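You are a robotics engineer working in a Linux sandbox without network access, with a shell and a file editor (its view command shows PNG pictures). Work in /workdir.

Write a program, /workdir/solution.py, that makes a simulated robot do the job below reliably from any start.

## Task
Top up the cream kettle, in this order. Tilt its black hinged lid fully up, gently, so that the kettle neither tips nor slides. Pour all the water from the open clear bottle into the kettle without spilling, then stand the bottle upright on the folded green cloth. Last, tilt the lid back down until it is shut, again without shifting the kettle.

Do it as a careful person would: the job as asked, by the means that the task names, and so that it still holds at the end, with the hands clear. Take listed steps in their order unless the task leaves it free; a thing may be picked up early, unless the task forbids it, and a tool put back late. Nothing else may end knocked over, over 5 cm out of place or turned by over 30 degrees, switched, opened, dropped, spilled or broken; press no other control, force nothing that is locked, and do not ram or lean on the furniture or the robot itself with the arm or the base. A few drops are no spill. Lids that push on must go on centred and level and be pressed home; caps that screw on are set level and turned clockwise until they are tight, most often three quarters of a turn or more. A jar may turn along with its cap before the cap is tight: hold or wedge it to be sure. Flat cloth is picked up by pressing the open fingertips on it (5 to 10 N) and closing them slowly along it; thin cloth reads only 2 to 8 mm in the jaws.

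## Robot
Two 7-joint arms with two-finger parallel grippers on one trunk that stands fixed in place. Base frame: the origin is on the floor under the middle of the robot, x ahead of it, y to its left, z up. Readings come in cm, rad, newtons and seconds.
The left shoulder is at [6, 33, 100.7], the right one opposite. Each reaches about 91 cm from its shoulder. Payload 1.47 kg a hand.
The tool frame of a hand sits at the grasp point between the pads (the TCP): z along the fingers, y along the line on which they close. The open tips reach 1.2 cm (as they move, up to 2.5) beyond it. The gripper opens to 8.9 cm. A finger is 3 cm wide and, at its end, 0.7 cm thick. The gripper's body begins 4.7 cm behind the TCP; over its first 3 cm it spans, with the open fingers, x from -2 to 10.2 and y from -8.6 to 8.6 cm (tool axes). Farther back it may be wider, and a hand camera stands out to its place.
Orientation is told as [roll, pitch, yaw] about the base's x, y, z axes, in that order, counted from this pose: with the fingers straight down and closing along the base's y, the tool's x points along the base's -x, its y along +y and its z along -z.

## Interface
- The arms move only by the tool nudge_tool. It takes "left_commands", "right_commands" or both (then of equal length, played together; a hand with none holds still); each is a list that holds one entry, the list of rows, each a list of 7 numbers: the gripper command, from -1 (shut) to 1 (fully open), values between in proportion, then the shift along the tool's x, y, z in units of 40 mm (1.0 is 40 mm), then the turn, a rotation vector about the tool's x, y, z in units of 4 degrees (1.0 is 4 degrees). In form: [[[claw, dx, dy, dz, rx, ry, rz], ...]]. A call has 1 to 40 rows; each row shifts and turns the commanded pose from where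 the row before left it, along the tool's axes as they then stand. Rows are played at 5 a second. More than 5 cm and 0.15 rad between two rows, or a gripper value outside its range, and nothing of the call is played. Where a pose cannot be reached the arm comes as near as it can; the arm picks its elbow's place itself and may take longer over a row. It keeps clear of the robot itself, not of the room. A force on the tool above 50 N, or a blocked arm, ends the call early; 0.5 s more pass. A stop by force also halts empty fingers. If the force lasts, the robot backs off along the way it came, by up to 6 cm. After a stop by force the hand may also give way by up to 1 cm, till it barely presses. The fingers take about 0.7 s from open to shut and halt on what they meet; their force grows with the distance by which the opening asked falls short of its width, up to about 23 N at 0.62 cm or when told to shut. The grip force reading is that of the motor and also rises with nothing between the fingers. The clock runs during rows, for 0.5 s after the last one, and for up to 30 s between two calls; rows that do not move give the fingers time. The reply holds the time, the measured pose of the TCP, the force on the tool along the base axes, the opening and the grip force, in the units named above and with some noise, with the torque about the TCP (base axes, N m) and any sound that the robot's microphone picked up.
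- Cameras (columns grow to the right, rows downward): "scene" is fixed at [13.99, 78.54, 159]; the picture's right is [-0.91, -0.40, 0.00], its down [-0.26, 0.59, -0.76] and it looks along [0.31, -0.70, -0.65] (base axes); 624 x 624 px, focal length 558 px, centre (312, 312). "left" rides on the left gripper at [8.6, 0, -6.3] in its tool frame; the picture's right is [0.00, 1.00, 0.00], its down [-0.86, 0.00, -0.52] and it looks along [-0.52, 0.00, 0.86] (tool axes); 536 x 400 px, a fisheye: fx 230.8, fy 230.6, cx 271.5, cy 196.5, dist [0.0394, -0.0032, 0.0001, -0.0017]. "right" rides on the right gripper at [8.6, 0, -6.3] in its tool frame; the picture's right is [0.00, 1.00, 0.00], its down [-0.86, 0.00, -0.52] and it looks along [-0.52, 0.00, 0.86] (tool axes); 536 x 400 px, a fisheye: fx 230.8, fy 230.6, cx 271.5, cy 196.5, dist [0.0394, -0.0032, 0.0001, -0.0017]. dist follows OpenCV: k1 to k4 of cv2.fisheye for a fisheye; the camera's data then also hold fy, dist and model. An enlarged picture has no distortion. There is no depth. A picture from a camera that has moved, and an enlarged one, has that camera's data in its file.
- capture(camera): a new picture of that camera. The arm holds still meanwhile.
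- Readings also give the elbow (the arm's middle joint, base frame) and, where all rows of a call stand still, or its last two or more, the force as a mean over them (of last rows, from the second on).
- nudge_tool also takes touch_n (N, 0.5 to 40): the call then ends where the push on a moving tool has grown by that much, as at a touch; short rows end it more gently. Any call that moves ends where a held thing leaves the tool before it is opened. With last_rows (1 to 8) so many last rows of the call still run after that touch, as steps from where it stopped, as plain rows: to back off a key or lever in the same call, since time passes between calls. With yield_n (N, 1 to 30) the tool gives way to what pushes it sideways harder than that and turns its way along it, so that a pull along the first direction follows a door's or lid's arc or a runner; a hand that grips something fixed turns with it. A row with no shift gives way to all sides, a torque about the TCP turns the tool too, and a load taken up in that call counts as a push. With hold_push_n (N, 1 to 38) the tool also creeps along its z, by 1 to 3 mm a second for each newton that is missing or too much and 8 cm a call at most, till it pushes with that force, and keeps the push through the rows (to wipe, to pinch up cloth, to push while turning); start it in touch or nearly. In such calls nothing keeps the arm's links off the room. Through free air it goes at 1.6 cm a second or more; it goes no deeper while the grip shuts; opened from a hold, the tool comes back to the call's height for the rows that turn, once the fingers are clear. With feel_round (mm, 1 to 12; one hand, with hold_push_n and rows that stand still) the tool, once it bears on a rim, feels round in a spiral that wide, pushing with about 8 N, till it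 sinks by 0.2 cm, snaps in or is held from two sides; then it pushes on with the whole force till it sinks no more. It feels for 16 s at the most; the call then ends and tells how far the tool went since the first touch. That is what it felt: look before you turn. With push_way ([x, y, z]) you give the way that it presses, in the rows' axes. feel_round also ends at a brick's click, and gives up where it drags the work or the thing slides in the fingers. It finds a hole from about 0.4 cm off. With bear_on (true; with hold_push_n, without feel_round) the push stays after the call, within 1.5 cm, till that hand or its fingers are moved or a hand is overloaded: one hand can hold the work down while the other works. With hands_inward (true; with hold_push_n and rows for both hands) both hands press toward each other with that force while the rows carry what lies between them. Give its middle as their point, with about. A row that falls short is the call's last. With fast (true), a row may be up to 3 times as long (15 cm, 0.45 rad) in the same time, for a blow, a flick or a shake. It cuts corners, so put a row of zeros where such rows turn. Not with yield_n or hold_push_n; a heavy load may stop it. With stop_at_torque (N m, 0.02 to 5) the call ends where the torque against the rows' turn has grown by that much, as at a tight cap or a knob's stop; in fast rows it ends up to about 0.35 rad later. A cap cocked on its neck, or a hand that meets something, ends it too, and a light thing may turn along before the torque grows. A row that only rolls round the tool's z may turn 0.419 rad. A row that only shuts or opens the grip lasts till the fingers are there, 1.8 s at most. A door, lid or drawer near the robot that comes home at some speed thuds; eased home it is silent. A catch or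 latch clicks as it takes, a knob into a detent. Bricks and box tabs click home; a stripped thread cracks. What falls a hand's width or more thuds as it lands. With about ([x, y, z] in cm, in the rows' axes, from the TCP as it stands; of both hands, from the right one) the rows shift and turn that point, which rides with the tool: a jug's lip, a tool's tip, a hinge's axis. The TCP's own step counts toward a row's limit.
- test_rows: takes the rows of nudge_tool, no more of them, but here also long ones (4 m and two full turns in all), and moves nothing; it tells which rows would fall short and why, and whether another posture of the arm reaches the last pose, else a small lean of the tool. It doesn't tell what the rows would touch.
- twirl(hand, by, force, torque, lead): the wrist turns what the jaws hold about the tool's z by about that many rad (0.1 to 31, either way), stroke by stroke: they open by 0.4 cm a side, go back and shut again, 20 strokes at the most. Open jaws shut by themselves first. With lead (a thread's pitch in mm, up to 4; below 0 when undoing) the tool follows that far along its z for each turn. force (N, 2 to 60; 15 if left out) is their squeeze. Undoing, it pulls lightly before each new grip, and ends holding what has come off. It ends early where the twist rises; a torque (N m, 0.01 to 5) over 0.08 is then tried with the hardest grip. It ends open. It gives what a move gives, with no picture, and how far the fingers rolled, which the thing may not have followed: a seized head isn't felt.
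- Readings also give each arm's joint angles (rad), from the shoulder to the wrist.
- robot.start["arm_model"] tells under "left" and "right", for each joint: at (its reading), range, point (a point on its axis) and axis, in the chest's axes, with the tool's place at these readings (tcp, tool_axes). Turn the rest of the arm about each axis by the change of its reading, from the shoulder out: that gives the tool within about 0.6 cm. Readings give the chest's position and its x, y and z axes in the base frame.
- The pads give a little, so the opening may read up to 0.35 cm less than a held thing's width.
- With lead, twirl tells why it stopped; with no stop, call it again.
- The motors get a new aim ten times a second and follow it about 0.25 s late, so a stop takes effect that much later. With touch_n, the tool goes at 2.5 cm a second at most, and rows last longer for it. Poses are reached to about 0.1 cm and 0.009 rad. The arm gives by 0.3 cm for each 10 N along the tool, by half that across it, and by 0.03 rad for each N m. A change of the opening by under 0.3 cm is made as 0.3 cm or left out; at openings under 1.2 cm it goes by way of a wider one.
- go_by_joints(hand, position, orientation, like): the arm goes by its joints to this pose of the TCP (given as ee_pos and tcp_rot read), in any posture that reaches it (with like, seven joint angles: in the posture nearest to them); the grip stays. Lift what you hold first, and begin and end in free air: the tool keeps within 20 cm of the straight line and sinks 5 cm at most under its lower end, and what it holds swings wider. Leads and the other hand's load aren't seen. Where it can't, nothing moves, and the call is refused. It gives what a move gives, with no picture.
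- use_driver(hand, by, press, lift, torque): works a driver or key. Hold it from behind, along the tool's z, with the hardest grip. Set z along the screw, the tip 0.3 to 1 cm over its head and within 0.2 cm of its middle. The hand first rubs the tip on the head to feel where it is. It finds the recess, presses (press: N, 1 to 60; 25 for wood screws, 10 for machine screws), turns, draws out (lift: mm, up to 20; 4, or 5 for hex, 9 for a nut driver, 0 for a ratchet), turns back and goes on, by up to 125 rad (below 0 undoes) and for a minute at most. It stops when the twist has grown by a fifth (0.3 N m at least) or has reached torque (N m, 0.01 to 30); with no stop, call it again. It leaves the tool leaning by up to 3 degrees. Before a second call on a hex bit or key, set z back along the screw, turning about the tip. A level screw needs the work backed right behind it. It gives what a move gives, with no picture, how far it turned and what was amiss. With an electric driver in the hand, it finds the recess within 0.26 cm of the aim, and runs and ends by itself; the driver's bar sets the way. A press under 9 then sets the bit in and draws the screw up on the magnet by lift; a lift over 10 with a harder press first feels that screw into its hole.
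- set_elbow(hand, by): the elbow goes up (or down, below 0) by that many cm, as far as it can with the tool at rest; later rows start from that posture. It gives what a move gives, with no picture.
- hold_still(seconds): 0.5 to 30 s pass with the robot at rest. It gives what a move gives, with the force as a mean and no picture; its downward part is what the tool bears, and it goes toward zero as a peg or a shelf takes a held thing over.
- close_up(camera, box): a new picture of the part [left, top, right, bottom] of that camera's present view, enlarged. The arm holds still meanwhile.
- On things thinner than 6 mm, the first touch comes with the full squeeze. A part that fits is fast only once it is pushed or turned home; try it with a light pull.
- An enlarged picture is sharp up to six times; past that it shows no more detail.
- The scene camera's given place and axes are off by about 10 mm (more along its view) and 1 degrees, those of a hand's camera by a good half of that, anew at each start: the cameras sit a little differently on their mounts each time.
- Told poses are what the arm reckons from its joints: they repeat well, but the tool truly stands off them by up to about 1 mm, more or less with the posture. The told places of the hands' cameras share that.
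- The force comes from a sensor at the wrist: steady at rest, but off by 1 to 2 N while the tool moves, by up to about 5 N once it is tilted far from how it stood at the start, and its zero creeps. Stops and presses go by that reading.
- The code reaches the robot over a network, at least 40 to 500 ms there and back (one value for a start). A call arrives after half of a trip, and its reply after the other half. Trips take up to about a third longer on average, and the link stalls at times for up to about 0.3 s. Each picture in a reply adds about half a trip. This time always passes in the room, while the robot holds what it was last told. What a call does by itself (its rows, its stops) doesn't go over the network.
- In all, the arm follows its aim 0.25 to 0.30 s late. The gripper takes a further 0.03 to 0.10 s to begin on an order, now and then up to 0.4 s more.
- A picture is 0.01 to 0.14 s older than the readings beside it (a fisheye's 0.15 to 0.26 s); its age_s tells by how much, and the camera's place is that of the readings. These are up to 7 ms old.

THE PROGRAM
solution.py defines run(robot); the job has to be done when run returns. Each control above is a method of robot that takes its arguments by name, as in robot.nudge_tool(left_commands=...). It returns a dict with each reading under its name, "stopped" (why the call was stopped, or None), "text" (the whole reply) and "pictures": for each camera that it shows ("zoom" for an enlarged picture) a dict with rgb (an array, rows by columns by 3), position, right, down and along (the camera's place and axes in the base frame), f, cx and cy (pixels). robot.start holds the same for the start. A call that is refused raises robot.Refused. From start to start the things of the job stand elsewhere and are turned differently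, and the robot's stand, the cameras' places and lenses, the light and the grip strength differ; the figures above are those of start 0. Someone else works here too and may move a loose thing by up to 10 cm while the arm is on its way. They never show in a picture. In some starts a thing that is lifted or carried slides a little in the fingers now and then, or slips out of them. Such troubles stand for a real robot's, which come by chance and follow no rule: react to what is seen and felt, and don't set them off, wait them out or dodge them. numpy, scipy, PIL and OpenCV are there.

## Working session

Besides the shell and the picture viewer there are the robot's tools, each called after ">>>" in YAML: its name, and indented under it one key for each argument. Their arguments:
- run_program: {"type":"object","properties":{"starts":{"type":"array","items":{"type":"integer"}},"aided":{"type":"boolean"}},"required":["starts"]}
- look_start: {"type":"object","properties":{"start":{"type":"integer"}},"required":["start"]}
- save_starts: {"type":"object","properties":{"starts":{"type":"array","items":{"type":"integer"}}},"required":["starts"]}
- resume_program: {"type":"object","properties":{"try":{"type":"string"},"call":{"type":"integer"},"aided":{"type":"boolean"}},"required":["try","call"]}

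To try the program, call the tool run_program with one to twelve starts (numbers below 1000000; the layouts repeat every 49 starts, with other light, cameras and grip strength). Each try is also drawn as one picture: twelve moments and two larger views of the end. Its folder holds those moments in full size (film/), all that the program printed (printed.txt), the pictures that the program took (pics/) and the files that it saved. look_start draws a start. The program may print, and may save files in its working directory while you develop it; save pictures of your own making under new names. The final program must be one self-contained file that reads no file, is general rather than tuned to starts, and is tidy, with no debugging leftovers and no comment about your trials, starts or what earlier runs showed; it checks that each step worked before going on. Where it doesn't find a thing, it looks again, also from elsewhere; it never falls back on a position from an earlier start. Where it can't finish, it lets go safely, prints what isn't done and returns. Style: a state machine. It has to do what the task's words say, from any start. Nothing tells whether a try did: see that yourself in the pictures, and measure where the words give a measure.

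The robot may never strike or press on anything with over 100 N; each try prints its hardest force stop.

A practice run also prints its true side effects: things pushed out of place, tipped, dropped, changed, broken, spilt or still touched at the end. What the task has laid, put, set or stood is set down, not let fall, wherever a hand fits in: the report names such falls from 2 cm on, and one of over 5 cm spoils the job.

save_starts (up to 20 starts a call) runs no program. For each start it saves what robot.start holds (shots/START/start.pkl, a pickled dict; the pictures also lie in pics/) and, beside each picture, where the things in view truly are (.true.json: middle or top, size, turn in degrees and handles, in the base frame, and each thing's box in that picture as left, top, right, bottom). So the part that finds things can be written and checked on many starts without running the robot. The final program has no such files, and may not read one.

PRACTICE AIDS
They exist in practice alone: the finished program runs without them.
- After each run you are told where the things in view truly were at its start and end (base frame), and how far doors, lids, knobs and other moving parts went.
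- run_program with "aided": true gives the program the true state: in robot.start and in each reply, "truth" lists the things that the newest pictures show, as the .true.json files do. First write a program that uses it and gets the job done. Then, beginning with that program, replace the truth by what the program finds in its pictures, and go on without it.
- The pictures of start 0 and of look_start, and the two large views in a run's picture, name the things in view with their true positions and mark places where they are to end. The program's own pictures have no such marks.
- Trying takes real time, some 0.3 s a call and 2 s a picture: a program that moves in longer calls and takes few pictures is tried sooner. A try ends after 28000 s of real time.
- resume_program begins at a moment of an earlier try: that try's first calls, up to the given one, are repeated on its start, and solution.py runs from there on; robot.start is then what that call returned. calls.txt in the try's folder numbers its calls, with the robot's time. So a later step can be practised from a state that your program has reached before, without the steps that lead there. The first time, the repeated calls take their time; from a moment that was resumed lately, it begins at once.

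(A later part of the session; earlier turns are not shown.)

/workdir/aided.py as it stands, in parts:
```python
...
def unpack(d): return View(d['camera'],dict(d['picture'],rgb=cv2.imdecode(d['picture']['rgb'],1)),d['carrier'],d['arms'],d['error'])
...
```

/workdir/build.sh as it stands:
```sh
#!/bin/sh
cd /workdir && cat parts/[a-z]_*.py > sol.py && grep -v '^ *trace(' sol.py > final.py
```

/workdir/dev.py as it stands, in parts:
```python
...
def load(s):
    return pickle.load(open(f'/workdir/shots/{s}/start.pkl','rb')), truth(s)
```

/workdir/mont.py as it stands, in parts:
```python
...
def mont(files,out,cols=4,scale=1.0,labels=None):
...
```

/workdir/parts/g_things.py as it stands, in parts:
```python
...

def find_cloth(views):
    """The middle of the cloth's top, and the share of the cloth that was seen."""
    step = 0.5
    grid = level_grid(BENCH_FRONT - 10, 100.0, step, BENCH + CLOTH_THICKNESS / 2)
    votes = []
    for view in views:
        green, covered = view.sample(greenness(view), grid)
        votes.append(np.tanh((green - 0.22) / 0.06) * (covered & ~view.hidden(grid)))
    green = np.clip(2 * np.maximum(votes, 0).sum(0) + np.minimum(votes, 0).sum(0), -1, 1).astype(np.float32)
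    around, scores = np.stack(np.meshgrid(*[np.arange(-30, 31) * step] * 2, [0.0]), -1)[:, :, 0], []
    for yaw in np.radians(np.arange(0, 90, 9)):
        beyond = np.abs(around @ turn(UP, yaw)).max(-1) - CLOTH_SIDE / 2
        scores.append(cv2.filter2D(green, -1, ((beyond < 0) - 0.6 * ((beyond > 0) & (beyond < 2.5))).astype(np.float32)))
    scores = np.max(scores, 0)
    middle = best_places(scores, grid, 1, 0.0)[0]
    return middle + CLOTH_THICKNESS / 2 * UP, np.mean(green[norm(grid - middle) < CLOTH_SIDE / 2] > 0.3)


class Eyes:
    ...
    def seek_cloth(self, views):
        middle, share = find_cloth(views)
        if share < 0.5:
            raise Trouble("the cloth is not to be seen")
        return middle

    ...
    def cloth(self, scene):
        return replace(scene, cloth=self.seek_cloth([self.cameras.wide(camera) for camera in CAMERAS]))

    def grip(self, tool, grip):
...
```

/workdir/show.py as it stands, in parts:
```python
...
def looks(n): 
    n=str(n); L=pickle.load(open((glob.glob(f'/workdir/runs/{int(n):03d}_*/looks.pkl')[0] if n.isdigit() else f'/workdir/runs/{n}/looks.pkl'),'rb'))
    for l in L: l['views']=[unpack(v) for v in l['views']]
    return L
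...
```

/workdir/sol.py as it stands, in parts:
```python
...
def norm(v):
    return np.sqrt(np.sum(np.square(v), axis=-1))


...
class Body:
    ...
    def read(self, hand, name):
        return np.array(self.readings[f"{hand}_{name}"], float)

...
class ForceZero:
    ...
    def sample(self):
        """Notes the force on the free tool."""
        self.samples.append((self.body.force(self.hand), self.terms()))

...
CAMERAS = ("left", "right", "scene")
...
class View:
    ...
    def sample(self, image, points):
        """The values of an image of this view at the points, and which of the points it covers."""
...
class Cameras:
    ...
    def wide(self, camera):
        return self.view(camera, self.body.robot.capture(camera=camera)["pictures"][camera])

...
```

>>> run_program:
  starts: [87,88,89,90,91,92,93,94,95,96,97,65]
  aided: true

```text
start 87: the program ran to its end; ended at 397 s after 286 calls; force stops 0; side effects: none; picture: runs/032_start87/film.png
truly, at the start (base frame, cm): kettle lid middle [61.7, -22.0, 95.9], turned to -0.0 degrees (shut 0.0, open 82.0); water bottle middle [64.9, 1.1, 86.6], turned -40.0 degrees; kettle middle [64.2, -23.3, 85.8], turned -26.0 degrees; folded cleaning cloth middle [51.1, 21.7, 77.0], turned -86.0 degrees
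truly, at the end (base frame, cm): kettle lid middle [61.8, -22.1, 95.9], turned to -0.0 degrees (shut 0.0, open 82.0); water bottle middle [51.4, 21.9, 88.7], turned 2.0 degrees; kettle middle [64.3, -23.3, 85.8], turned -26.0 degrees; folded cleaning cloth middle [51.1, 21.7, 77.0], turned -86.0 degrees
truly, parts that move: kettle lid turns from 0 (shut) to 82 (open) degrees: -0 at the start, -0 to 82 on the way, -0 at the end; kettle switch turns from 0 (shut) to 14 (open) degrees: -0 at the start, -0 to -0 on the way, 0 at the end
The kettle is topped up and shut, and the bottle stands on the cloth.

start 88: the program ran to its end; ended at 415 s after 288 calls; force stops 0; side effects: none; picture: runs/032_start88/film.png
truly, at the start (base frame, cm): kettle lid middle [57.7, -34.6, 95.9], turned to -0.0 degrees (shut 0.0, open 82.0); water bottle middle [68.9, -0.6, 86.6], turned -45.0 degrees; kettle middle [59.4, -36.8, 85.8], turned -49.0 degrees; folded cleaning cloth middle [52.7, 18.2, 77.0], turned 76.0 degrees
truly, at the end (base frame, cm): kettle lid middle [57.8, -34.8, 95.9], turned to -0.0 degrees (shut 0.0, open 82.0); water bottle middle [52.7, 18.1, 88.7], turned -8.0 degrees; kettle middle [59.5, -37.0, 85.8], turned -50.0 degrees; folded cleaning cloth middle [52.7, 18.2, 77.0], turned 76.0 degrees
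truly, parts that move: kettle lid turns from 0 (shut) to 82 (open) degrees: -0 at the start, -0 to 82 on the way, -0 at the end; kettle switch turns from 0 (shut) to 14 (open) degrees: -0 at the start, -0 to -0 on the way, 0 at the end
The kettle is topped up and shut, and the bottle stands on the cloth.

start 89: the program ran to its end; ended at 408 s after 315 calls; force stops 0; side effects: none; picture: runs/032_start89/film.png
truly, at the start (base frame, cm): kettle lid middle [67.9, -35.8, 95.9], turned to -0.0 degrees (shut 0.0, open 82.0); water bottle middle [76.4, -7.7, 86.6], turned -4.0 degrees; kettle middle [70.7, -36.4, 85.8], turned -12.0 degrees; folded cleaning cloth middle [64.8, 16.7, 77.0], turned 178.0 degrees
truly, at the end (base frame, cm): kettle lid middle [68.0, -35.9, 95.9], turned to -0.0 degrees (shut 0.0, open 82.0); water bottle middle [64.3, 16.4, 88.7], turned 3.0 degrees; kettle middle [70.8, -36.5, 85.8], turned -12.0 degrees; folded cleaning cloth middle [64.8, 16.7, 77.0], turned 178.0 degrees
truly, parts that move: kettle lid turns from 0 (shut) to 82 (open) degrees: -0 at the start, -0 to 82 on the way, -0 at the end; kettle switch turns from 0 (shut) to 14 (open) degrees: -0 at the start, -0 to -0 on the way, 0 at the end
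  the lid's knob is out of reach
  the lid's knob is out of reach
The kettle is topped up and shut, and the bottle stands on the cloth.

start 90: the program ran to its end; ended at 540 s after 315 calls; force stops 0; side effects: none; picture: runs/032_start90/film.png
truly, at the start (base frame, cm): kettle lid middle [59.2, -30.2, 95.9], turned to -0.0 degrees (shut 0.0, open 82.0); water bottle middle [73.8, -2.2, 86.6], turned -3.0 degrees; kettle middle [61.5, -28.7, 85.8], turned 34.0 degrees; folded cleaning cloth middle [60.7, 31.8, 77.0], turned -139.0 degrees
truly, at the end (base frame, cm): kettle lid middle [59.2, -30.2, 95.9], turned to -0.0 degrees (shut 0.0, open 82.0); water bottle middle [61.1, 31.6, 88.7], turned 23.0 degrees; kettle middle [61.5, -28.7, 85.8], turned 34.0 degrees; folded cleaning cloth middle [60.7, 31.8, 77.0], turned -139.0 degrees
truly, parts that move: kettle lid turns from 0 (shut) to 82 (open) degrees: -0 at the start, -0 to 82 on the way, -0 at the end; kettle switch turns from 0 (shut) to 14 (open) degrees: -0 at the start, -0 to -0 on the way, 0 at the end
The kettle is topped up and shut, and the bottle stands on the cloth.

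start 91: the program ran to its end; ended at 386 s after 304 calls; force stops 0; side effects: none; picture: runs/032_start91/film.png
truly, at the start (base frame, cm): kettle lid middle [66.9, -16.3, 95.9], turned to -0.0 degrees (shut 0.0, open 82.0); water bottle middle [51.1, 4.1, 86.6], turned -56.0 degrees; kettle middle [68.1, -18.8, 85.8], turned -63.0 degrees; folded cleaning cloth middle [59.0, 21.0, 77.0], turned -66.0 degrees
truly, at the end (base frame, cm): kettle lid middle [66.9, -16.3, 95.9], turned to -0.0 degrees (shut 0.0, open 82.0); water bottle middle [59.0, 21.0, 88.7], turned -80.0 degrees; kettle middle [68.1, -18.8, 85.8], turned -64.0 degrees; folded cleaning cloth middle [59.0, 21.0, 77.0], turned -66.0 degrees
truly, parts that move: kettle lid turns from 0 (shut) to 82 (open) degrees: -0 at the start, -0 to 82 on the way, -0 at the end; kettle switch turns from 0 (shut) to 14 (open) degrees: -0 at the start, -0 to -0 on the way, 0 at the end
The kettle is topped up and shut, and the bottle stands on the cloth.

start 92: the program ran to its end; ended at 340 s after 287 calls; force stops 0; side effects: water bottle is still touched; picture: runs/032_start92/film.png
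truly, at the start (base frame, cm): kettle lid middle [48.5, -15.0, 95.9], turned to -0.0 degrees (shut 0.0, open 82.0); water bottle middle [57.7, 9.4, 86.6], turned 12.0 degrees; kettle middle [51.2, -14.2, 85.8], turned 20.0 degrees; folded cleaning cloth middle [55.8, 53.5, 77.0], turned -37.0 degrees
truly, at the end (base frame, cm): kettle lid middle [53.3, -13.4, 101.6], turned to 81.9 degrees (shut 0.0, open 82.0); water bottle middle [55.9, 53.5, 114.8], turned 47.0 degrees; kettle middle [51.3, -14.2, 85.8], turned 20.0 degrees; folded cleaning cloth middle [55.8, 53.5, 77.0], turned -37.0 degrees; perforated coating rack middle [79.6, 78.4, 118.9], turned -88.0 degrees
truly, parts that move: kettle lid turns from 0 (shut) to 82 (open) degrees: -0 at the start, -0 to 82 on the way, 81.9 at the end; kettle switch turns from 0 (shut) to 14 (open) degrees: -0 at the start, -0 to -0 on the way, 0 at the end
  the cloth is not to be seen
  the cloth is not to be seen
  the cloth is not to be seen
  the cloth is not to be seen
  the cloth is not to be seen
  the cloth is not to be seen
Could not stand the bottle down. Not done: standing the empty bottle on the cloth, shutting the lid.

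start 93: the program ran to its end; ended at 435 s after 311 calls; force stops 0; side effects: none; picture: runs/032_start93/film.png
truly, at the start (base frame, cm): kettle lid middle [65.2, -23.0, 95.9], turned to -0.0 degrees (shut 0.0, open 82.0); water bottle middle [63.6, -0.8, 86.6], turned -178.0 degrees; kettle middle [65.3, -25.8, 85.8], turned -87.0 degrees; folded cleaning cloth middle [59.1, 15.8, 77.0], turned 162.0 degrees
truly, at the end (base frame, cm): kettle lid middle [65.1, -23.1, 95.9], turned to -0.0 degrees (shut 0.0, open 82.0); water bottle middle [59.3, 15.2, 88.7], turned -164.0 degrees; kettle middle [65.2, -25.9, 85.8], turned -87.0 degrees; folded cleaning cloth middle [59.1, 15.8, 77.0], turned 162.0 degrees
truly, parts that move: kettle lid turns from 0 (shut) to 82 (open) degrees: -0 at the start, -0 to 82 on the way, -0 at the end; kettle switch turns from 0 (shut) to 14 (open) degrees: -0 at the start, -0 to -0 on the way, 0 at the end
The kettle is topped up and shut, and the bottle stands on the cloth.

start 94: the program ran to its end; ended at 412 s after 305 calls; force stops 0; side effects: none; picture: runs/032_start94/film.png
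truly, at the start (base frame, cm): kettle lid middle [60.2, -28.7, 95.9], turned to -0.0 degrees (shut 0.0, open 82.0); water bottle middle [63.7, 2.8, 86.6], turned -145.0 degrees; kettle middle [59.3, -31.4, 85.8], turned -109.0 degrees; folded cleaning cloth middle [59.1, 26.6, 77.0], turned 56.0 degrees
truly, at the end (base frame, cm): kettle lid middle [59.9, -28.9, 95.9], turned to -0.0 degrees (shut 0.0, open 82.0); water bottle middle [59.0, 26.7, 88.7], turned -130.0 degrees; kettle middle [58.8, -31.5, 85.8], turned -110.0 degrees; folded cleaning cloth middle [59.1, 26.6, 77.0], turned 57.0 degrees
truly, parts that move: kettle lid turns from 0 (shut) to 82 (open) degrees: -0 at the start, -0 to 81.9 on the way, -0 at the end; kettle switch turns from 0 (shut) to 14 (open) degrees: -0 at the start, -0 to -0 on the way, 0 at the end
The kettle is topped up and shut, and the bottle stands on the cloth.

start 95: the program ran to its end; ended at 534 s after 315 calls; force stops 0; side effects: none; picture: runs/032_start95/film.png
truly, at the start (base frame, cm): kettle lid middle [72.5, -19.7, 95.9], turned to -0.0 degrees (shut 0.0, open 82.0); water bottle middle [68.5, -0.6, 86.6], turned 102.0 degrees; kettle middle [74.0, -22.2, 85.9], turned -60.0 degrees; folded cleaning cloth middle [62.3, 39.8, 77.0], turned -171.0 degrees
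truly, at the end (base frame, cm): kettle lid middle [72.5, -19.7, 95.9], turned to -0.0 degrees (shut 0.0, open 82.0); water bottle middle [61.9, 39.1, 88.7], turned 145.0 degrees; kettle middle [73.9, -22.2, 85.9], turned -60.0 degrees; folded cleaning cloth middle [62.3, 39.8, 77.0], turned -171.0 degrees
truly, parts that move: kettle lid turns from 0 (shut) to 82 (open) degrees: -0 at the start, -0 to 82 on the way, -0 at the end; kettle switch turns from 0 (shut) to 14 (open) degrees: 0 at the start, 0 to 0 on the way, 0 at the end
The kettle is topped up and shut, and the bottle stands on the cloth.

start 96: the program ran to its end; ended at 471 s after 316 calls; force stops 0; side effects: none; picture: runs/032_start96/film.png
truly, at the start (base frame, cm): kettle lid middle [76.1, -24.5, 96.1], turned to -0.0 degrees (shut 0.0, open 82.0); water bottle middle [62.9, 16.0, 86.6], turned 151.0 degrees; kettle middle [73.8, -23.6, 85.9], turned 163.0 degrees; folded cleaning cloth middle [57.9, 38.9, 77.0], turned 140.0 degrees
truly, at the end (base frame, cm): kettle lid middle [76.1, -24.6, 96.1], turned to -0.0 degrees (shut 0.0, open 82.0); water bottle middle [58.1, 38.6, 88.7], turned 156.0 degrees; kettle middle [73.8, -23.7, 85.9], turned 163.0 degrees; folded cleaning cloth middle [57.9, 38.9, 77.0], turned 140.0 degrees
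truly, parts that move: kettle lid turns from 0 (shut) to 82 (open) degrees: -0 at the start, -0 to 82 on the way, -0 at the end; kettle switch turns from 0 (shut) to 14 (open) degrees: 0 at the start, 0 to 0 on the way, 0 at the end; kitchen scale tare button slides from 0 (shut) to 2 (open) mm: -0 at the start, -0 to -0 on the way, -0 at the end
The kettle is topped up and shut, and the bottle stands on the cloth.

start 97: the program ran to its end; ended at 538 s after 294 calls; force stops 0; side effects: none; picture: runs/032_start97/film.png
truly, at the start (base frame, cm): kettle lid middle [66.6, -25.9, 95.9], turned to -0.0 degrees (shut 0.0, open 82.0); water bottle middle [72.6, -6.7, 86.6], turned 68.0 degrees; kettle middle [66.5, -28.7, 85.8], turned -91.0 degrees; folded cleaning cloth middle [57.4, 13.4, 77.0], turned 57.0 degrees
truly, at the end (base frame, cm): kettle lid middle [66.6, -25.9, 95.9], turned to -0.0 degrees (shut 0.0, open 82.0); water bottle middle [56.9, 13.5, 88.7], turned 96.0 degrees; kettle middle [66.5, -28.7, 85.8], turned -92.0 degrees; folded cleaning cloth middle [57.4, 13.4, 77.0], turned 57.0 degrees
truly, parts that move: kettle lid turns from 0 (shut) to 82 (open) degrees: -0 at the start, -0 to 81.9 on the way, -0 at the end; kettle switch turns from 0 (shut) to 14 (open) degrees: -0 at the start, -0 to -0 on the way, 0 at the end
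The kettle is topped up and shut, and the bottle stands on the cloth.

start 65: the program ran to its end; ended at 453 s after 298 calls; force stops 0; side effects: none; picture: runs/032_start65/film.png
truly, at the start (base frame, cm): kettle lid middle [64.8, -36.2, 95.9], turned to -0.0 degrees (shut 0.0, open 82.0); water bottle middle [67.3, -4.5, 86.6], turned 89.0 degrees; kettle middle [62.1, -36.0, 85.8], turned 176.0 degrees; folded cleaning cloth middle [70.7, 21.2, 77.0], turned 147.0 degrees
truly, at the end (base frame, cm): kettle lid middle [64.8, -36.2, 95.9], turned to -0.0 degrees (shut 0.0, open 82.0); water bottle middle [70.8, 21.0, 88.7], turned 135.0 degrees; kettle middle [62.0, -36.0, 85.8], turned 176.0 degrees; folded cleaning cloth middle [70.7, 21.2, 77.0], turned 147.0 degrees
truly, parts that move: kettle lid turns from 0 (shut) to 82 (open) degrees: -0 at the start, -0 to 82 on the way, -0 at the end; kettle switch turns from 0 (shut) to 14 (open) degrees: -0 at the start, -0 to -0 on the way, 0 at the end
The kettle is topped up and shut, and the bottle stands on the cloth.
```

```bash
cd /workdir; cat runs/032_start92/trace.txt | grep -v swing | cut -c1-200 | head -90; cat summ.py show.py
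```

```text
0 s: survey the bench
    eye 0 calibrate 
51 s: see what is left to do
    eye 1 everything K[-0.06  0.05 -0.04] yaw-0.6 lid-0.0/-0.0 B[0.02 0.01 0.07] C[ 0.2  0.  -0.1]
51 s: tilt the lid up
    lid way {spin:2.45 lean:1.06 slip:0. score:1. hand:left} 
    eye 2 kettle K[ 0.06 -0.03 -0.05] yaw-0.5 lid-0.0/-0.0
    eye 3 kettle K[ 0.06 -0.01 -0.04] yaw-0.6 lid-0.0/-0.0
    eye 4 kettle K[ 0.01 -0.04 -0.03] yaw-0.6 lid-0.0/-0.0
148 s: see what is left to do
    eye 5 everything K[-0.02  0.17 -0.11] yaw-0.1 lid81.7/82.0 B[0.03 0.01 0.07] C[ 0.2  0.  -0.1]
156 s: take the bottle
    take way {facing:0.25 score:1. hand:left pour:{facing:-0.27 veer:-0.97 wary:0.11 score:1. hand:left}} [-0.6  0.   9.3] 
    eye 6 bottle B[0.14 0.03 0.07]
    eye 7 bottle B[0.15 0.01 0.08]
    eye 8 bottle B[0.16 0.05 0.05]
    eye 9 bottle B[0.16 0.09 0.03]
    eye 10 bottle B[0.13 0.08 0.02]
    eye 11 grip [ 0.12 -0.02  0.3 ] tilt 0/0 grip [-0.57  0.   10.72]
210 s: pour the water into the kettle
    eye 12 grip [0.12 0.04 0.28] tilt 0/0 grip [-0.57  0.   10.72]
    eye 13 grip [0.13 0.04 0.21] tilt 0/0 grip [-0.57  0.   10.72]
    eye 14 kettle K[ 0.11  0.13 -0.1 ] yaw-0.2 lid81.8/82.0
    eye 15 grip [0.15 0.01 0.22] tilt 32/32 grip [-0.57  0.   10.72]
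    eye 16 kettle K[ 0.01  0.06 -0.1 ] yaw-0.1 lid80.7/82.0
    eye 17 grip [0.12 0.   0.19] tilt 57/57 grip [-0.57  0.   10.72]
    eye 18 kettle K[ 0.1   0.16 -0.12] yaw-0.1 lid81.6/82.0
    eye 19 grip [0.15 0.03 0.25] tilt 120/120 grip [-0.57  0.   10.72]
259 s: stand the bottle down
    eye 20 grip [0.29 0.02 0.28] tilt 1/0 grip [-0.57  0.   10.72]
    stand way {facing:1.09 score:1. hand:left} [56.  53.5 78. ] 
    eye 21 grip [0.33 0.04 0.53] tilt 0/2 grip [-0.57  0.   10.72]
    eye 22 cloth TROUBLE the cloth is not to be seen
  the cloth is not to be seen
268 s: get clear
272 s: see what is left to do
    eye 23 everything K[ 0.09  0.18 -0.1 ] yaw-0.2 lid81.6/81.9 C[ 0.2  0.  -0.1]
272 s: stand the bottle down
    eye 24 grip [ 0.07  0.07 -0.05] tilt 1/2 grip [-0.33  0.   11.36]
    stand way {facing:1.06 score:1. hand:left} [56.  53.5 78. ] 
    eye 25 grip [ 0.05 -0.02 -0.09] tilt 0/1 grip [-0.33  0.   11.36]
    eye 26 cloth TROUBLE the cloth is not to be seen
  the cloth is not to be seen
281 s: get clear
285 s: see what is left to do
    eye 27 everything K[ 0.09  0.18 -0.1 ] yaw-0.2 lid81.4/81.9 C[ 0.2  0.  -0.1]
285 s: stand the bottle down
    eye 28 grip [ 0.01 -0.01 -0.04] tilt 0/1 grip [-0.33  0.   11.36]
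    stand way {facing:1.03 score:1. hand:left} [56.  53.5 78. ] 
    eye 29 grip [ 0.01 -0.04 -0.07] tilt 0/1 grip [-0.33  0.   11.36]
    eye 30 cloth TROUBLE the cloth is not to be seen
  the cloth is not to be seen
294 s: get clear
298 s: see what is left to do
    eye 31 everything K[ 0.07  0.17 -0.1 ] yaw-0.2 lid81.2/81.9 C[ 0.2  0.  -0.1]
298 s: stand the bottle down
    eye 32 grip [ 0.11 -0.   -0.05] tilt 0/1 grip [-0.33  0.   11.36]
    stand way {facing:1. score:1. hand:left} [56.  53.5 78. ] 
    eye 33 grip [ 0.01 -0.01 -0.08] tilt 0/1 grip [-0.33  0.   11.36]
    eye 34 cloth TROUBLE the cloth is not to be seen
  the cloth is not to be seen
307 s: get clear
312 s: see what is left to do
    eye 35 everything K[ 0.08  0.18 -0.1 ] yaw-0.2 lid81.4/81.9 C[ 0.2  0.  -0.1]
312 s: stand the bottle down
    eye 36 grip [ 0.06  0.05 -0.02] tilt 0/1 grip [-0.33  0.   11.36]
    stand way {facing:0.97 score:1. hand:left} [56.  53.5 78. ] 
    eye 37 grip [ 0.06  0.03 -0.09] tilt 0/1 grip [-0.33  0.   11.36]
    eye 38 cloth TROUBLE the cloth is not to be seen
  the cloth is not to be seen
321 s: get clear
325 s: see what is left to do
    eye 39 everything K[ 0.08  0.18 -0.1 ] yaw-0.2 lid81.4/81.9 C[ 0.2  0.  -0.1]
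    eye 40 grip [ 0.03  0.01 -0.14] tilt 0/1 grip [-0.33  0.   11.36]
    stand way {facing:1.08 score:1. hand:left} [56.  53.5 78. ] 
    eye 41 grip [ 0.1  -0.02 -0.11] tilt 0/1 grip [-0.33  0.   11.36]
    eye 42 cloth TROUBLE the cloth is not to be seen
  the cloth is not to be seen
Could not stand the bottle down. Not done: standing the empty bottle on the cloth, shutting the lid.
import sys,glob,re,numpy as np
for f in sorted(glob.glob(f'/workdir/runs/{sys.argv[1]}_*/trace.txt')):
    T=open(f).read().split('\n'); print('==',f.split('/')[-2])
    num=lambda s:[float(x) for x in re.findall(r'-?\d+\.?\d*(?:e-?\d+)?',s)]
    sw=[num(l) for l in T if l.strip().startswith('swing')]
    if sw: print('  swing n',len(sw),'max push',max(round(np.linalg.norm(s[1:4]),1) for s in sw),'max given',max(round(np.linalg.norm(s[5:8]),2) for s in sw),'tilt',max(s[-1] for s in sw) if len(sw[0])>8 else '')
    K=[num(l[l.index('K['):])[:3] for l in T if 'kettle K[' in l]; B=[num(l[l.index('B['):])[:3] for l in T if 'bottle B[' in l]; G=[num(l[l.index('grip')+4:]) for l in T if ' grip [' in l]
    if K and B and G: print('  K',np.abs(K).max(0),'B',np.abs(B).max(0),'G',np.abs(G)[:,:3].max(0),'tilt',max(abs(g[3]-g[4]) for g in G),'slid',np.ptp(np.array(G)[:,5:8],axis=0).round(1))
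    for l in T:
        if re.match(r'  \S',l) or any(k in l for k in('[truth]','[refused]',' route ',' way {','down [')): print(l[:170])
from aided import *; from mont import mont; import sys,glob
def looks(n): 
    n=str(n); L=pickle.load(open((glob.glob(f'/workdir/runs/{int(n):03d}_*/looks.pkl')[0] if n.isdigit() else f'/workdir/runs/{n}/looks.pkl'),'rb'))
    for l in L: l['views']=[unpack(v) for v in l['views']]
    return L
if __name__=='__main__':
    L=looks(sys.argv[1]); print([(i,l['kind'][:4]) for i,l in enumerate(L)])
    V=[(i,v) for i in map(int,sys.argv[3:]) for v in L[i]['views']]
    mont([v.picture['rgb'][...,::-1] for i,v in V],'view/a.png',int(3/float(sys.argv[2])),float(sys.argv[2]),[f'{i} {v.camera}' for i,v in V])
```

View /workdir/runs/032_start92/film.png

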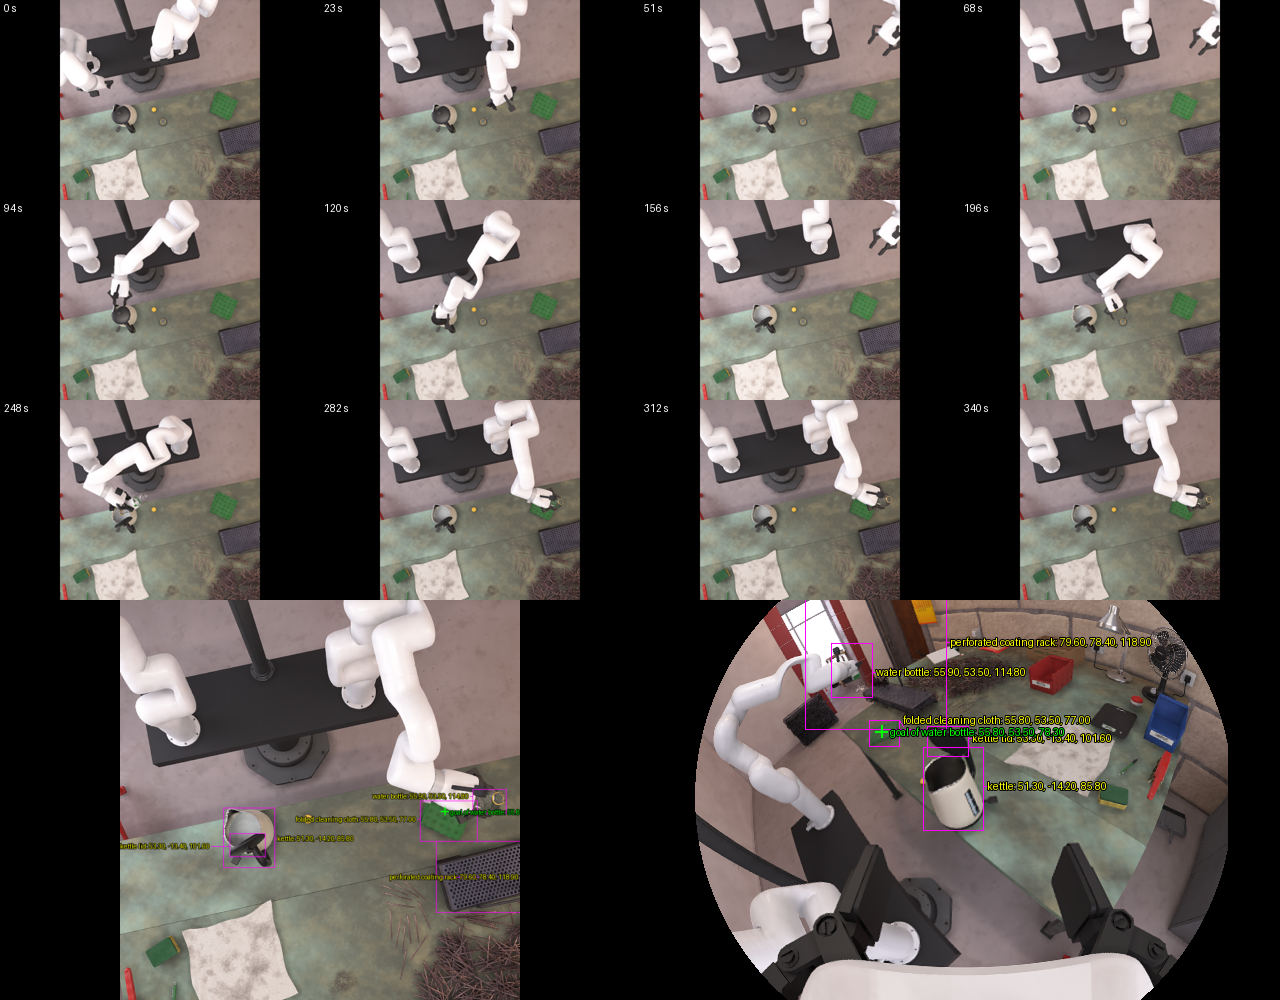

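```bash
cd /workdir && python3 show.py 032_start92 1 22 && python3 summ.py 032 | cut -c1-190
```

```text
[(0, 'cali'), (1, 'ever'), (2, 'kett'), (3, 'kett'), (4, 'kett'), (5, 'ever'), (6, 'bott'), (7, 'bott'), (8, 'bott'), (9, 'bott'), (10, 'bott'), (11, 'grip'), (12, 'grip'), (13, 'grip'), (14, 'kett'), (15, 'grip'), (16, 'kett'), (17, 'grip'), (18, 'kett'), (19, 'grip'), (20, 'grip'), (21, 'grip'), (22, 'clot'), (23, 'ever'), (24, 'grip'), (25, 'grip'), (26, 'clot'), (27, 'ever'), (28, 'grip'), (29, 'grip'), (30, 'clot'), (31, 'ever'), (32, 'grip'), (33, 'grip'), (34, 'clot'), (35, 'ever'), (36, 'grip'), (37, 'grip'), (38, 'clot'), (39, 'ever'), (40, 'grip'), (41, 'grip'), (42, 'clot')]
== 032_start65
  swing n 47 max push 3.4 max given 0.28 tilt 0.0
  K [0.18 0.3  0.07] B [0.06 0.26 0.16] G [0.16 0.09 0.16] tilt 0.0 slid [0. 0. 0.]
    lid way {spin:-1.67 lean:-0.98 slip:0. score:1. hand:right} 
    take way {facing:-0.62 score:1. hand:right pour:{facing:-1.4 veer:-0.12 wary:0.49 score:1. hand:right}} [-0.6  0.   9.3] 
    stand way {facing:0.15 score:1. hand:right} [70.5 21.  78. ] 
    down [ 0.12 -0.03  0.14] 
    lid way {spin:-1.66 lean:-0.94 slip:0. score:1. hand:right} 
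== 032_start87
  swing n 44 max push 2.9 max given 0.26 tilt 0.0
  K [0.2  0.15 0.11] B [0.15 0.11 0.25] G [0.24 0.08 1.13] tilt 4.0 slid [0. 0. 0.]
    lid way {spin:-1.87 lean:1.14 slip:0. score:1. hand:right} 
    take way {facing:0.05 score:1. hand:left pour:{facing:-0.21 veer:-1.54 wary:0. score:1. hand:left}} [-0.6  0.   9.3] 
    stand way {facing:0.83 score:1. hand:left} [51.  21.5 78. ] 
    down [0.02 0.02 1.27] 
   [truth] 277.3 water bottle moved [50.9, 21.4, 88.8] -> [51.4, 21.9, 88.7] 0
    lid way {spin:-1.9 lean:1.15 slip:0. score:1. hand:right} 
== 032_start88
  swing n 51 max push 3.3 max given 0.44 tilt 0.0
  K [0.08 0.26 0.08] B [0.11 0.16 0.14] G [0.1  0.09 0.16] tilt 1.0 slid [0. 0. 0.]
    lid way {spin:-1.83 lean:0.84 slip:0. score:1. hand:right} 
    take way {facing:0.1 score:1. hand:left pour:{facing:-0.34 veer:-1.43 wary:0.03 score:1. hand:left}} [-0.6  0.   9.3] 
    stand way {facing:0.75 score:1. hand:left} [52.5 18.  78. ] 
    down [0.14 0.07 0.14] 
    lid way {spin:-1.78 lean:0.83 slip:0. score:1. hand:right} 
== 032_start89
  swing n 49 max push 3.4 max given 0.53 tilt 0.0
  K [0.17 0.14 0.1 ] B [0.06 0.03 0.06] G [0.13 0.07 0.17] tilt 1.0 slid [0.2 0.  0.4]
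    lid way {spin:-2.73 lean:1.23 slip:0.41 score:0.02 hand:right} 
    take way {facing:0.12 score:0.87 hand:left pour:{facing:-0.28 veer:-1.59 wary:0.43 score:0.87 hand:left}} [-0.6  0.   9.3] 
    stand way {facing:0.3 score:1. hand:left} [64.5 16.5 78. ] 
    down [-0.07 -0.03  0.09] 
  the lid's knob is out of reach
  the lid's knob is out of reach
    lid way {spin:3.46 lean:0.71 slip:0.94 score:0.28 hand:right} 
== 032_start90
  swing n 44 max push 3.3 max given 0.23 tilt 0.0
  K [0.2  0.14 0.12] B [0.17 0.14 0.23] G [0.13 0.08 0.33] tilt 1.0 slid [0. 0. 0.]
    lid way {spin:1.77 lean:1.15 slip:0. score:1. hand:right} 
    take way {facing:0.04 score:1. hand:left pour:{facing:-1.18 veer:1.58 wary:0.16 score:1. hand:left}} [-0.6  0.   9.3] 
    stand way {facing:0.5 score:1. hand:left} [61.  31.5 78. ] 
    down [0.12 0.11 0.22] 
    lid way {spin:1.83 lean:1.15 slip:0. score:1. hand:right} 
== 032_start91
  swing n 48 max push 2.9 max given 0.16 tilt 0.0
  K [0.15 0.1  0.11] B [0.03 0.21 0.3 ] G [0.27 0.08 0.35] tilt 1.0 slid [0.4 0.  0.2]
    lid way {spin:-1.99 lean:0.56 slip:0. score:1. hand:right} 
    take way {facing:0.93 score:1. hand:left pour:{facing:-0.15 veer:-1.44 wary:0. score:1. hand:left}} [-0.6  0.   9.3] 
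    stand way {facing:0.52 score:1. hand:left} [59. 21. 78.] 
    down [-0.07 -0.08  0.17] 
    lid way {spin:-1.98 lean:0.55 slip:0. score:1. hand:right} 
    route right [-0.26 -0.05  0.6   1.84 -0.17  0.82  0.39] [-0.09 -0.04  0.44  1.83 -0.19  0.83  0.4 ] 
== 032_start92
  swing n 24 max push 2.7 max given 0.26 tilt 0.0
  K [0.11 0.16 0.12] B [0.16 0.09 0.08] G [0.33 0.07 0.53] tilt 2.0 slid [0.2 0.  0.6]
    lid way {spin:2.45 lean:1.06 slip:0. score:1. hand:left} 
    take way {facing:0.25 score:1. hand:left pour:{facing:-0.27 veer:-0.97 wary:0.11 score:1. hand:left}} [-0.6  0.   9.3] 
    stand way {facing:1.09 score:1. hand:left} [56.  53.5 78. ] 
  the cloth is not to be seen
    stand way {facing:1.06 score:1. hand:left} [56.  53.5 78. ] 
  the cloth is not to be seen
    stand way {facing:1.03 score:1. hand:left} [56.  53.5 78. ] 
  the cloth is not to be seen
    stand way {facing:1. score:1. hand:left} [56.  53.5 78. ] 
  the cloth is not to be seen
    stand way {facing:0.97 score:1. hand:left} [56.  53.5 78. ] 
  the cloth is not to be seen
    stand way {facing:1.08 score:1. hand:left} [56.  53.5 78. ] 
  the cloth is not to be seen
== 032_start93
  swing n 41 max push 2.3 max given 0.29 tilt 0.0
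  K [0.11 0.33 0.11] B [0.2  0.04 0.29] G [0.32 0.13 0.43] tilt 0.0 slid [0. 0. 0.]
    lid way {spin:3.49 lean:0.4 slip:0. score:1. hand:right} 
    take way {facing:0.16 score:1. hand:left pour:{facing:0. veer:-1.43 wary:0.01 score:1. hand:left}} [-0.6  0.   9.3] 
    stand way {facing:0.4 score:1. hand:left} [59.5 15.5 78. ] 
    down [-0.01 -0.09  0.33] 
    lid way {spin:-2.74 lean:0.4 slip:0. score:1. hand:right} 
== 032_start94
  swing n 54 max push 4.0 max given 0.51 tilt 0.0
  K [0.22 0.38 0.12] B [0.13 0.2  0.05] G [0.12 0.16 0.19] tilt 1.0 slid [0.1 0.  0.4]
    lid way {spin:-2.95 lean:0.39 slip:0. score:1. hand:right} 
    route right [-0.48  0.03 -0.17  1.74  1.01  1.68  1.06] [-0.26  0.03 -0.39  1.73  1.02  1.68  1.06] 
    take way {facing:0.08 score:1. hand:left pour:{facing:-0.25 veer:-1.53 wary:0.04 score:1. hand:left}} [-0.6  0.   9.3] 
    stand way {facing:0.6 score:1. hand:left} [59.  26.5 78. ] 
    down [ 0.05  0.1  -0.09] 
    lid way {spin:3.34 lean:0.4 slip:0. score:1. hand:right} 
== 032_start95
  swing n 49 max push 3.2 max given 0.47 tilt 1.0
  K [0.26 0.2  0.09] B [0.13 0.07 0.37] G [0.15 0.11 0.38] tilt 1.0 slid [0. 0. 0.]
    lid way {spin:-1.55 lean:0.78 slip:0. score:0.99 hand:right} 
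    take way {facing:0.07 score:1. hand:left pour:{facing:-0.11 veer:-1.46 wary:0.03 score:1. hand:left}} [-0.6  0.   9.3] 
    stand way {facing:0.83 score:1. hand:left} [62.  39.5 78. ] 
    down [-0.06 -0.23  0.4 ] 
    lid way {spin:-2.41 lean:1.06 slip:0. score:0.99 hand:right} 
    route right [ 0.86 -0.05 -0.43  2.   -1.25  0.7   1.56] [ 0.67 -0.05 -0.25  2.   -1.24  0.68  1.56] 
== 032_start96
  swing n 50 max push 4.3 max given 0.3 tilt 2.0
  K [0.23 0.27 0.21] B [0.08 0.19 0.27] G [0.14 0.21 0.36] tilt 1.0 slid [0. 0. 0.]
    lid way {spin:0.46 lean:0.35 slip:0. score:0.93 hand:right} 
    take way {facing:1.04 score:0.83 hand:right pour:{facing:0.38 veer:1.75 wary:0.98 score:0.83 hand:right}} [-0.6  0.   9.3] 
    stand way {facing:1.12 score:0.68 hand:right} [58.  38.5 78. ] 
    down [0.06 0.09 0.26] 
    lid way {spin:0.41 lean:0.35 slip:0. score:0.93 hand:right} 
== 032_start97
  swing n 44 max push 2.5 max given 0.28 tilt 0.0
  K [0.19 0.23 0.07] B [0.1  0.23 0.07] G [0.12 0.05 0.09] tilt 1.0 slid [0. 0. 0.]
    lid way {spin:-2.59 lean:0.4 slip:0. score:1. hand:right} 
    take way {facing:0.01 score:1. hand:left pour:{facing:0.05 veer:-1.49 wary:0.03 score:1. hand:left}} [-0.6  0.   9.3] 
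    stand way {facing:0.38 score:1. hand:left} [57.  13.5 78. ] 
    down [0.11 0.06 0.09] 
    lid way {spin:-2.66 lean:0.39 slip:0. score:1. hand:right} 
```

View /workdir/view/a.png

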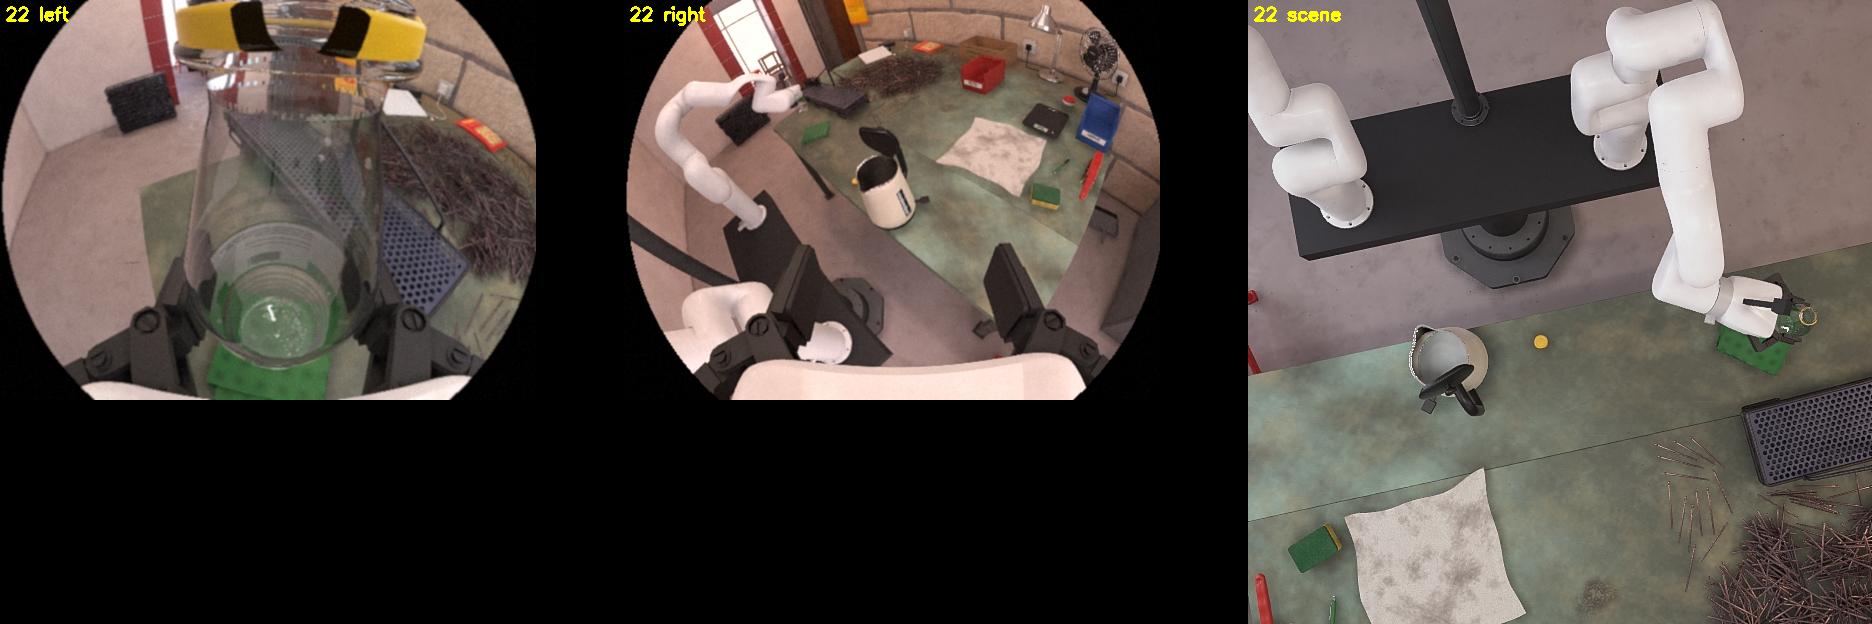

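```bash
cd /workdir && python3 - <<'EOF'
def sub(path, old, new):
    s=open(path).read(); assert s.count(old)==1,(path,old,s.count(old))
    open(path,'w').write(s.replace(old,new))
G='parts/g_things.py'
sub(G,'''def find_cloth(views):
    """The middle of the cloth's top, and the share of the cloth that was seen."""''','''def find_cloth(views, expected=None):
    """The middle of the cloth's top, and the share of the cloth that was seen; in doubt, it lies where it is expected."""''')
sub(G,'''    scores = np.max(scores, 0)
''','''    scores = np.max(scores, 0) - (0.0 if expected is None else 40.0 * np.minimum(norm(grid - expected), 6.0))
''')
sub(G,'''        return replace(scene, cloth=self.seek_cloth([self.cameras.wide(camera) for camera in CAMERAS]))
''','''        """Hand and bottle may cover most of the cloth; then nothing new is learnt of it."""
        middle, share = find_cloth([self.cameras.wide(camera) for camera in CAMERAS], scene.cloth)
        return replace(scene, cloth=middle) if share > 0.5 else scene
''')
EOF
./build.sh; cat data.py; cat > tcl.py <<'EOF'
from show import *
import glob,sys
for f in sorted(glob.glob('/workdir/runs/*/looks.pkl')):
    L=pickle.load(open(f,'rb')); out=[]
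    for l in [l for l in L if l['kind']=='cloth'][:2]:
        V=[unpack(v) for v in l['views']]; c=l['args'][0].cloth
        if len(V)<3: continue
        m0,s0=find_cloth(V); m,s=find_cloth(V,c)
        mv=[norm(find_cloth(V,c+d)[0]-c) for d in ([5,0,0],[0,-5,0])]
        out.append(f'{norm(m0-c):.1f}/{s0:.2f} -> {norm(m-c):.1f}/{s:.2f} moved {np.round(mv,1)}')
    print(f.split('/')[-2],' | '.join(out),flush=True)
EOF
python3 tcl.py 2>&1 | tail -60; python3 show.py 028_start18 0.75 21 22
```

```text
from show import *
import os
RUNS=[os.path.basename(os.path.dirname(f)) for f in sorted(glob.glob('/workdir/runs/*/mounts.pkl'))]
def cal(d):
    L=looks(d); E=pickle.load(open(f'/workdir/runs/{d}/mounts.pkl','rb'))
    for l in L:
        for v in l['views']: v.error=E[v.camera]
        l['scene']=sc=true_scene(l['truth']); sc.lid=np.radians(l['truth']['kettle lid']['now']); sc.bottle[2]=l['truth']['water bottle']['foot_top_z'][0]
    return L
Traceback (most recent call last):
  File "/workdir/tcl.py", line 6, in <module>
    V=[unpack(v) for v in l['views']]; c=l['args'][0].cloth
                                         ~^^^^^^^^
KeyError: 'args'
[(0, 'cali'), (1, 'ever'), (2, 'kett'), (3, 'kett'), (4, 'kett'), (5, 'ever'), (6, 'bott'), (7, 'bott'), (8, 'bott'), (9, 'bott'), (10, 'bott'), (11, 'grip'), (12, 'grip'), (13, 'grip'), (14, 'kett'), (15, 'grip'), (16, 'kett'), (17, 'grip'), (18, 'kett'), (19, 'grip'), (20, 'grip'), (21, 'ever'), (22, 'ever'), (23, 'ever'), (24, 'ever'), (25, 'ever'), (26, 'ever'), (27, 'ever'), (28, 'ever'), (29, 'ever'), (30, 'ever'), (31, 'ever'), (32, 'ever'), (33, 'ever'), (34, 'ever'), (35, 'ever'), (36, 'ever'), (37, 'ever'), (38, 'ever'), (39, 'ever'), (40, 'ever'), (41, 'ever'), (42, 'ever'), (43, 'ever'), (44, 'ever'), (45, 'ever')]
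```

View /workdir/view/a.png

```text
read_image /workdir/view/a.png failed: ret.returncode=1, ret.stderr=b'convert: the picture is 1872x5148 pixels; each side may be at most 4096\n'
```

```bash
cd /workdir && sed -i "s/if l\['kind'\]=='cloth'\]/if l['kind']=='cloth' and 'args' in l]/" tcl.py && python3 tcl.py 2>&1 | tail -60; python3 - <<'EOF'
from show import *
L=looks('028_start18'); V=L[21]['views']; print([(v.camera,v.picture['rgb'].shape,round(v.picture['f'])) for v in V])
p=np.array([84.2,-5.9,79.2]); ims=[]
for i in (21,22,23,24,25):
  for v in L[i]['views'][:3]:
    g=p+np.stack(np.meshgrid(np.arange(-20,20,.1),np.arange(-20,20,.1),[0.]),-1)[:,:,0]
    c,cov=v.sample(v.picture['rgb'],g); ims.append((c*cov[...,None])[...,::-1].astype(np.uint8))
mont(ims[:12],'view/a.png',4,1.0,[str(i) for i in range(12)])
print(L[21]['truth']['water bottle'])
EOF
```

```text
022_start9 
024_start1 
024_start2 
024_start21 
024_start22 
024_start3 
024_start4 
024_start40 
024_start6 
026_start10 0.5/0.92 -> 0.5/0.92 moved [0.5 0.7] | 0.0/0.80 -> 0.0/0.80 moved [0.  0.7]
026_start11 1.1/0.86 -> 1.1/0.86 moved [1.  1.6] | 0.5/0.76 -> 0.0/0.77 moved [0.5 0. ]
026_start12 0.0/0.89 -> 0.0/0.89 moved [0.5 0. ] | 0.0/0.79 -> 0.0/0.79 moved [0. 0.]
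026_start13 0.0/0.80 -> 0.0/0.80 moved [1.1 0.7] | 0.0/0.70 -> 0.0/0.70 moved [0.7 0.7]
026_start14 0.5/0.98 -> 0.5/0.98 moved [0.5 0.5] | 0.5/0.82 -> 0.5/0.82 moved [0.5 0.5]
026_start5 0.0/0.94 -> 0.0/0.94 moved [0.  0.5] | 0.5/0.72 -> 0.0/0.70 moved [0.5 1.5]
026_start7 0.0/0.97 -> 0.0/0.97 moved [0.7 0.5] | 0.0/0.88 -> 0.0/0.88 moved [0.5 0.5]
026_start8 0.0/0.97 -> 0.0/0.97 moved [0.5 0.5] | 0.0/0.83 -> 0.0/0.83 moved [0. 0.]
028_start15 0.7/0.94 -> 0.0/0.95 moved [0.7 0.7] | 0.5/0.87 -> 0.5/0.87 moved [0.  0.5]
028_start16 0.0/0.93 -> 0.0/0.93 moved [0. 0.] | 0.0/0.85 -> 0.0/0.85 moved [0. 0.]
028_start17 0.7/0.85 -> 0.7/0.85 moved [0.5 1.8] | 1.1/0.73 -> 0.5/0.73 moved [0.5 1.6]
028_start18 
028_start19 0.0/0.93 -> 0.0/0.93 moved [0.  0.5] | 0.0/0.81 -> 0.0/0.81 moved [0.7 1. ]
028_start20 0.0/0.93 -> 0.0/0.93 moved [0.5 0. ] | 0.0/0.80 -> 0.0/0.80 moved [0. 0.]
028_start23 0.0/0.85 -> 0.0/0.85 moved [0.7 0.5] | 0.5/0.77 -> 0.5/0.77 moved [0.7 0.5]
028_start24 0.0/0.95 -> 0.0/0.95 moved [0.5 0. ] | 0.0/0.93 -> 0.0/0.93 moved [0.5 0. ]
028_start25 0.5/0.87 -> 0.0/0.87 moved [0.5 0.5] | 0.7/0.78 -> 0.0/0.79 moved [0.  0.5]
028_start26 0.5/0.70 -> 0.0/0.70 moved [0.  0.5] | 0.0/0.66 -> 0.0/0.66 moved [0.5 0. ]
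028_start27 0.0/0.84 -> 0.0/0.84 moved [0.5 0. ] | 0.0/0.79 -> 0.0/0.79 moved [0.5 0. ]
028_start29 0.0/0.88 -> 0.0/0.88 moved [0. 0.] | 0.0/0.78 -> 0.0/0.78 moved [0.5 0. ]
030_start80 0.5/0.95 -> 0.0/0.96 moved [0.5 0.5] | 0.0/0.89 -> 0.0/0.89 moved [0. 0.]
030_start84 0.5/0.84 -> 0.5/0.84 moved [0.7 0.5] | 0.0/0.86 -> 0.0/0.86 moved [0.5 0. ]
032_start65 0.5/0.92 -> 0.0/0.92 moved [0.5 0. ] | 0.0/0.88 -> 0.0/0.88 moved [0. 0.]
032_start87 0.0/0.96 -> 0.0/0.96 moved [0. 0.] | 0.0/0.83 -> 0.0/0.83 moved [0.7 0.5]
032_start88 0.0/0.94 -> 0.0/0.94 moved [0.  0.7] | 0.0/0.77 -> 0.0/0.77 moved [0.5 1.1]
032_start89 0.0/0.94 -> 0.0/0.94 moved [0.5 0. ] | 0.0/0.82 -> 0.0/0.82 moved [0.5 0. ]
032_start90 0.7/0.86 -> 0.5/0.86 moved [0.5 0.7] | 0.0/0.82 -> 0.0/0.82 moved [0.5 0. ]
032_start91 0.0/0.98 -> 0.0/0.98 moved [0.  0.5] | 0.7/0.89 -> 0.5/0.89 moved [0.5 0.7]
032_start92 0.0/0.41 -> 0.0/0.41 moved [0.7 0.7] | 0.0/0.42 -> 0.0/0.42 moved [0.5 0.7]
032_start93 0.5/0.83 -> 0.0/0.83 moved [0.  0.5] | 0.5/0.77 -> 0.0/0.77 moved [0.5 0.5]
032_start94 0.0/0.98 -> 0.0/0.98 moved [0.  0.5] | 0.5/0.91 -> 0.0/0.91 moved [0.5 0.5]
032_start95 0.0/0.84 -> 0.0/0.84 moved [0.5 1. ] | 0.0/0.75 -> 0.0/0.75 moved [0.5 1. ]
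032_start96 0.0/0.82 -> 0.0/0.82 moved [0. 0.] | 0.0/0.75 -> 0.0/0.75 moved [0. 0.]
032_start97 0.0/0.87 -> 0.0/0.87 moved [0.  0.5] | 0.0/0.78 -> 0.0/0.78 moved [0.  0.5]
[('left', (400, 536, 3), 231), ('right', (400, 536, 3), 231), ('scene', (624, 624, 3), 492), ('left', (536, 536, 3), 1101), ('right', (536, 536, 3), 927), ('scene', (624, 624, 3), 1796), ('left', (536, 536, 3), 1234), ('right', (536, 536, 3), 1219), ('scene', (624, 624, 3), 2954), ('left', (536, 536, 3), 1343), ('right', (536, 536, 3), 1098), ('scene', (624, 624, 3), 2954), ('left', (536, 536, 3), 1239), ('right', (536, 536, 3), 1012), ('scene', (624, 624, 3), 2954), ('left', (536, 536, 3), 1237), ('right', (536, 536, 3), 1050), ('scene', (624, 624, 3), 2954), ('left', (536, 536, 3), 1237), ('right', (536, 536, 3), 1138), ('scene', (624, 624, 3), 2954)]
{'name': 'water bottle', 'centre': [84.2, -5.9, 79.2], 'size': [6.4, 6.4, 21.3], 'yaw': 33.0, 'tilt': 90, 'foot_top_z': [74.7, 83.7]}
```

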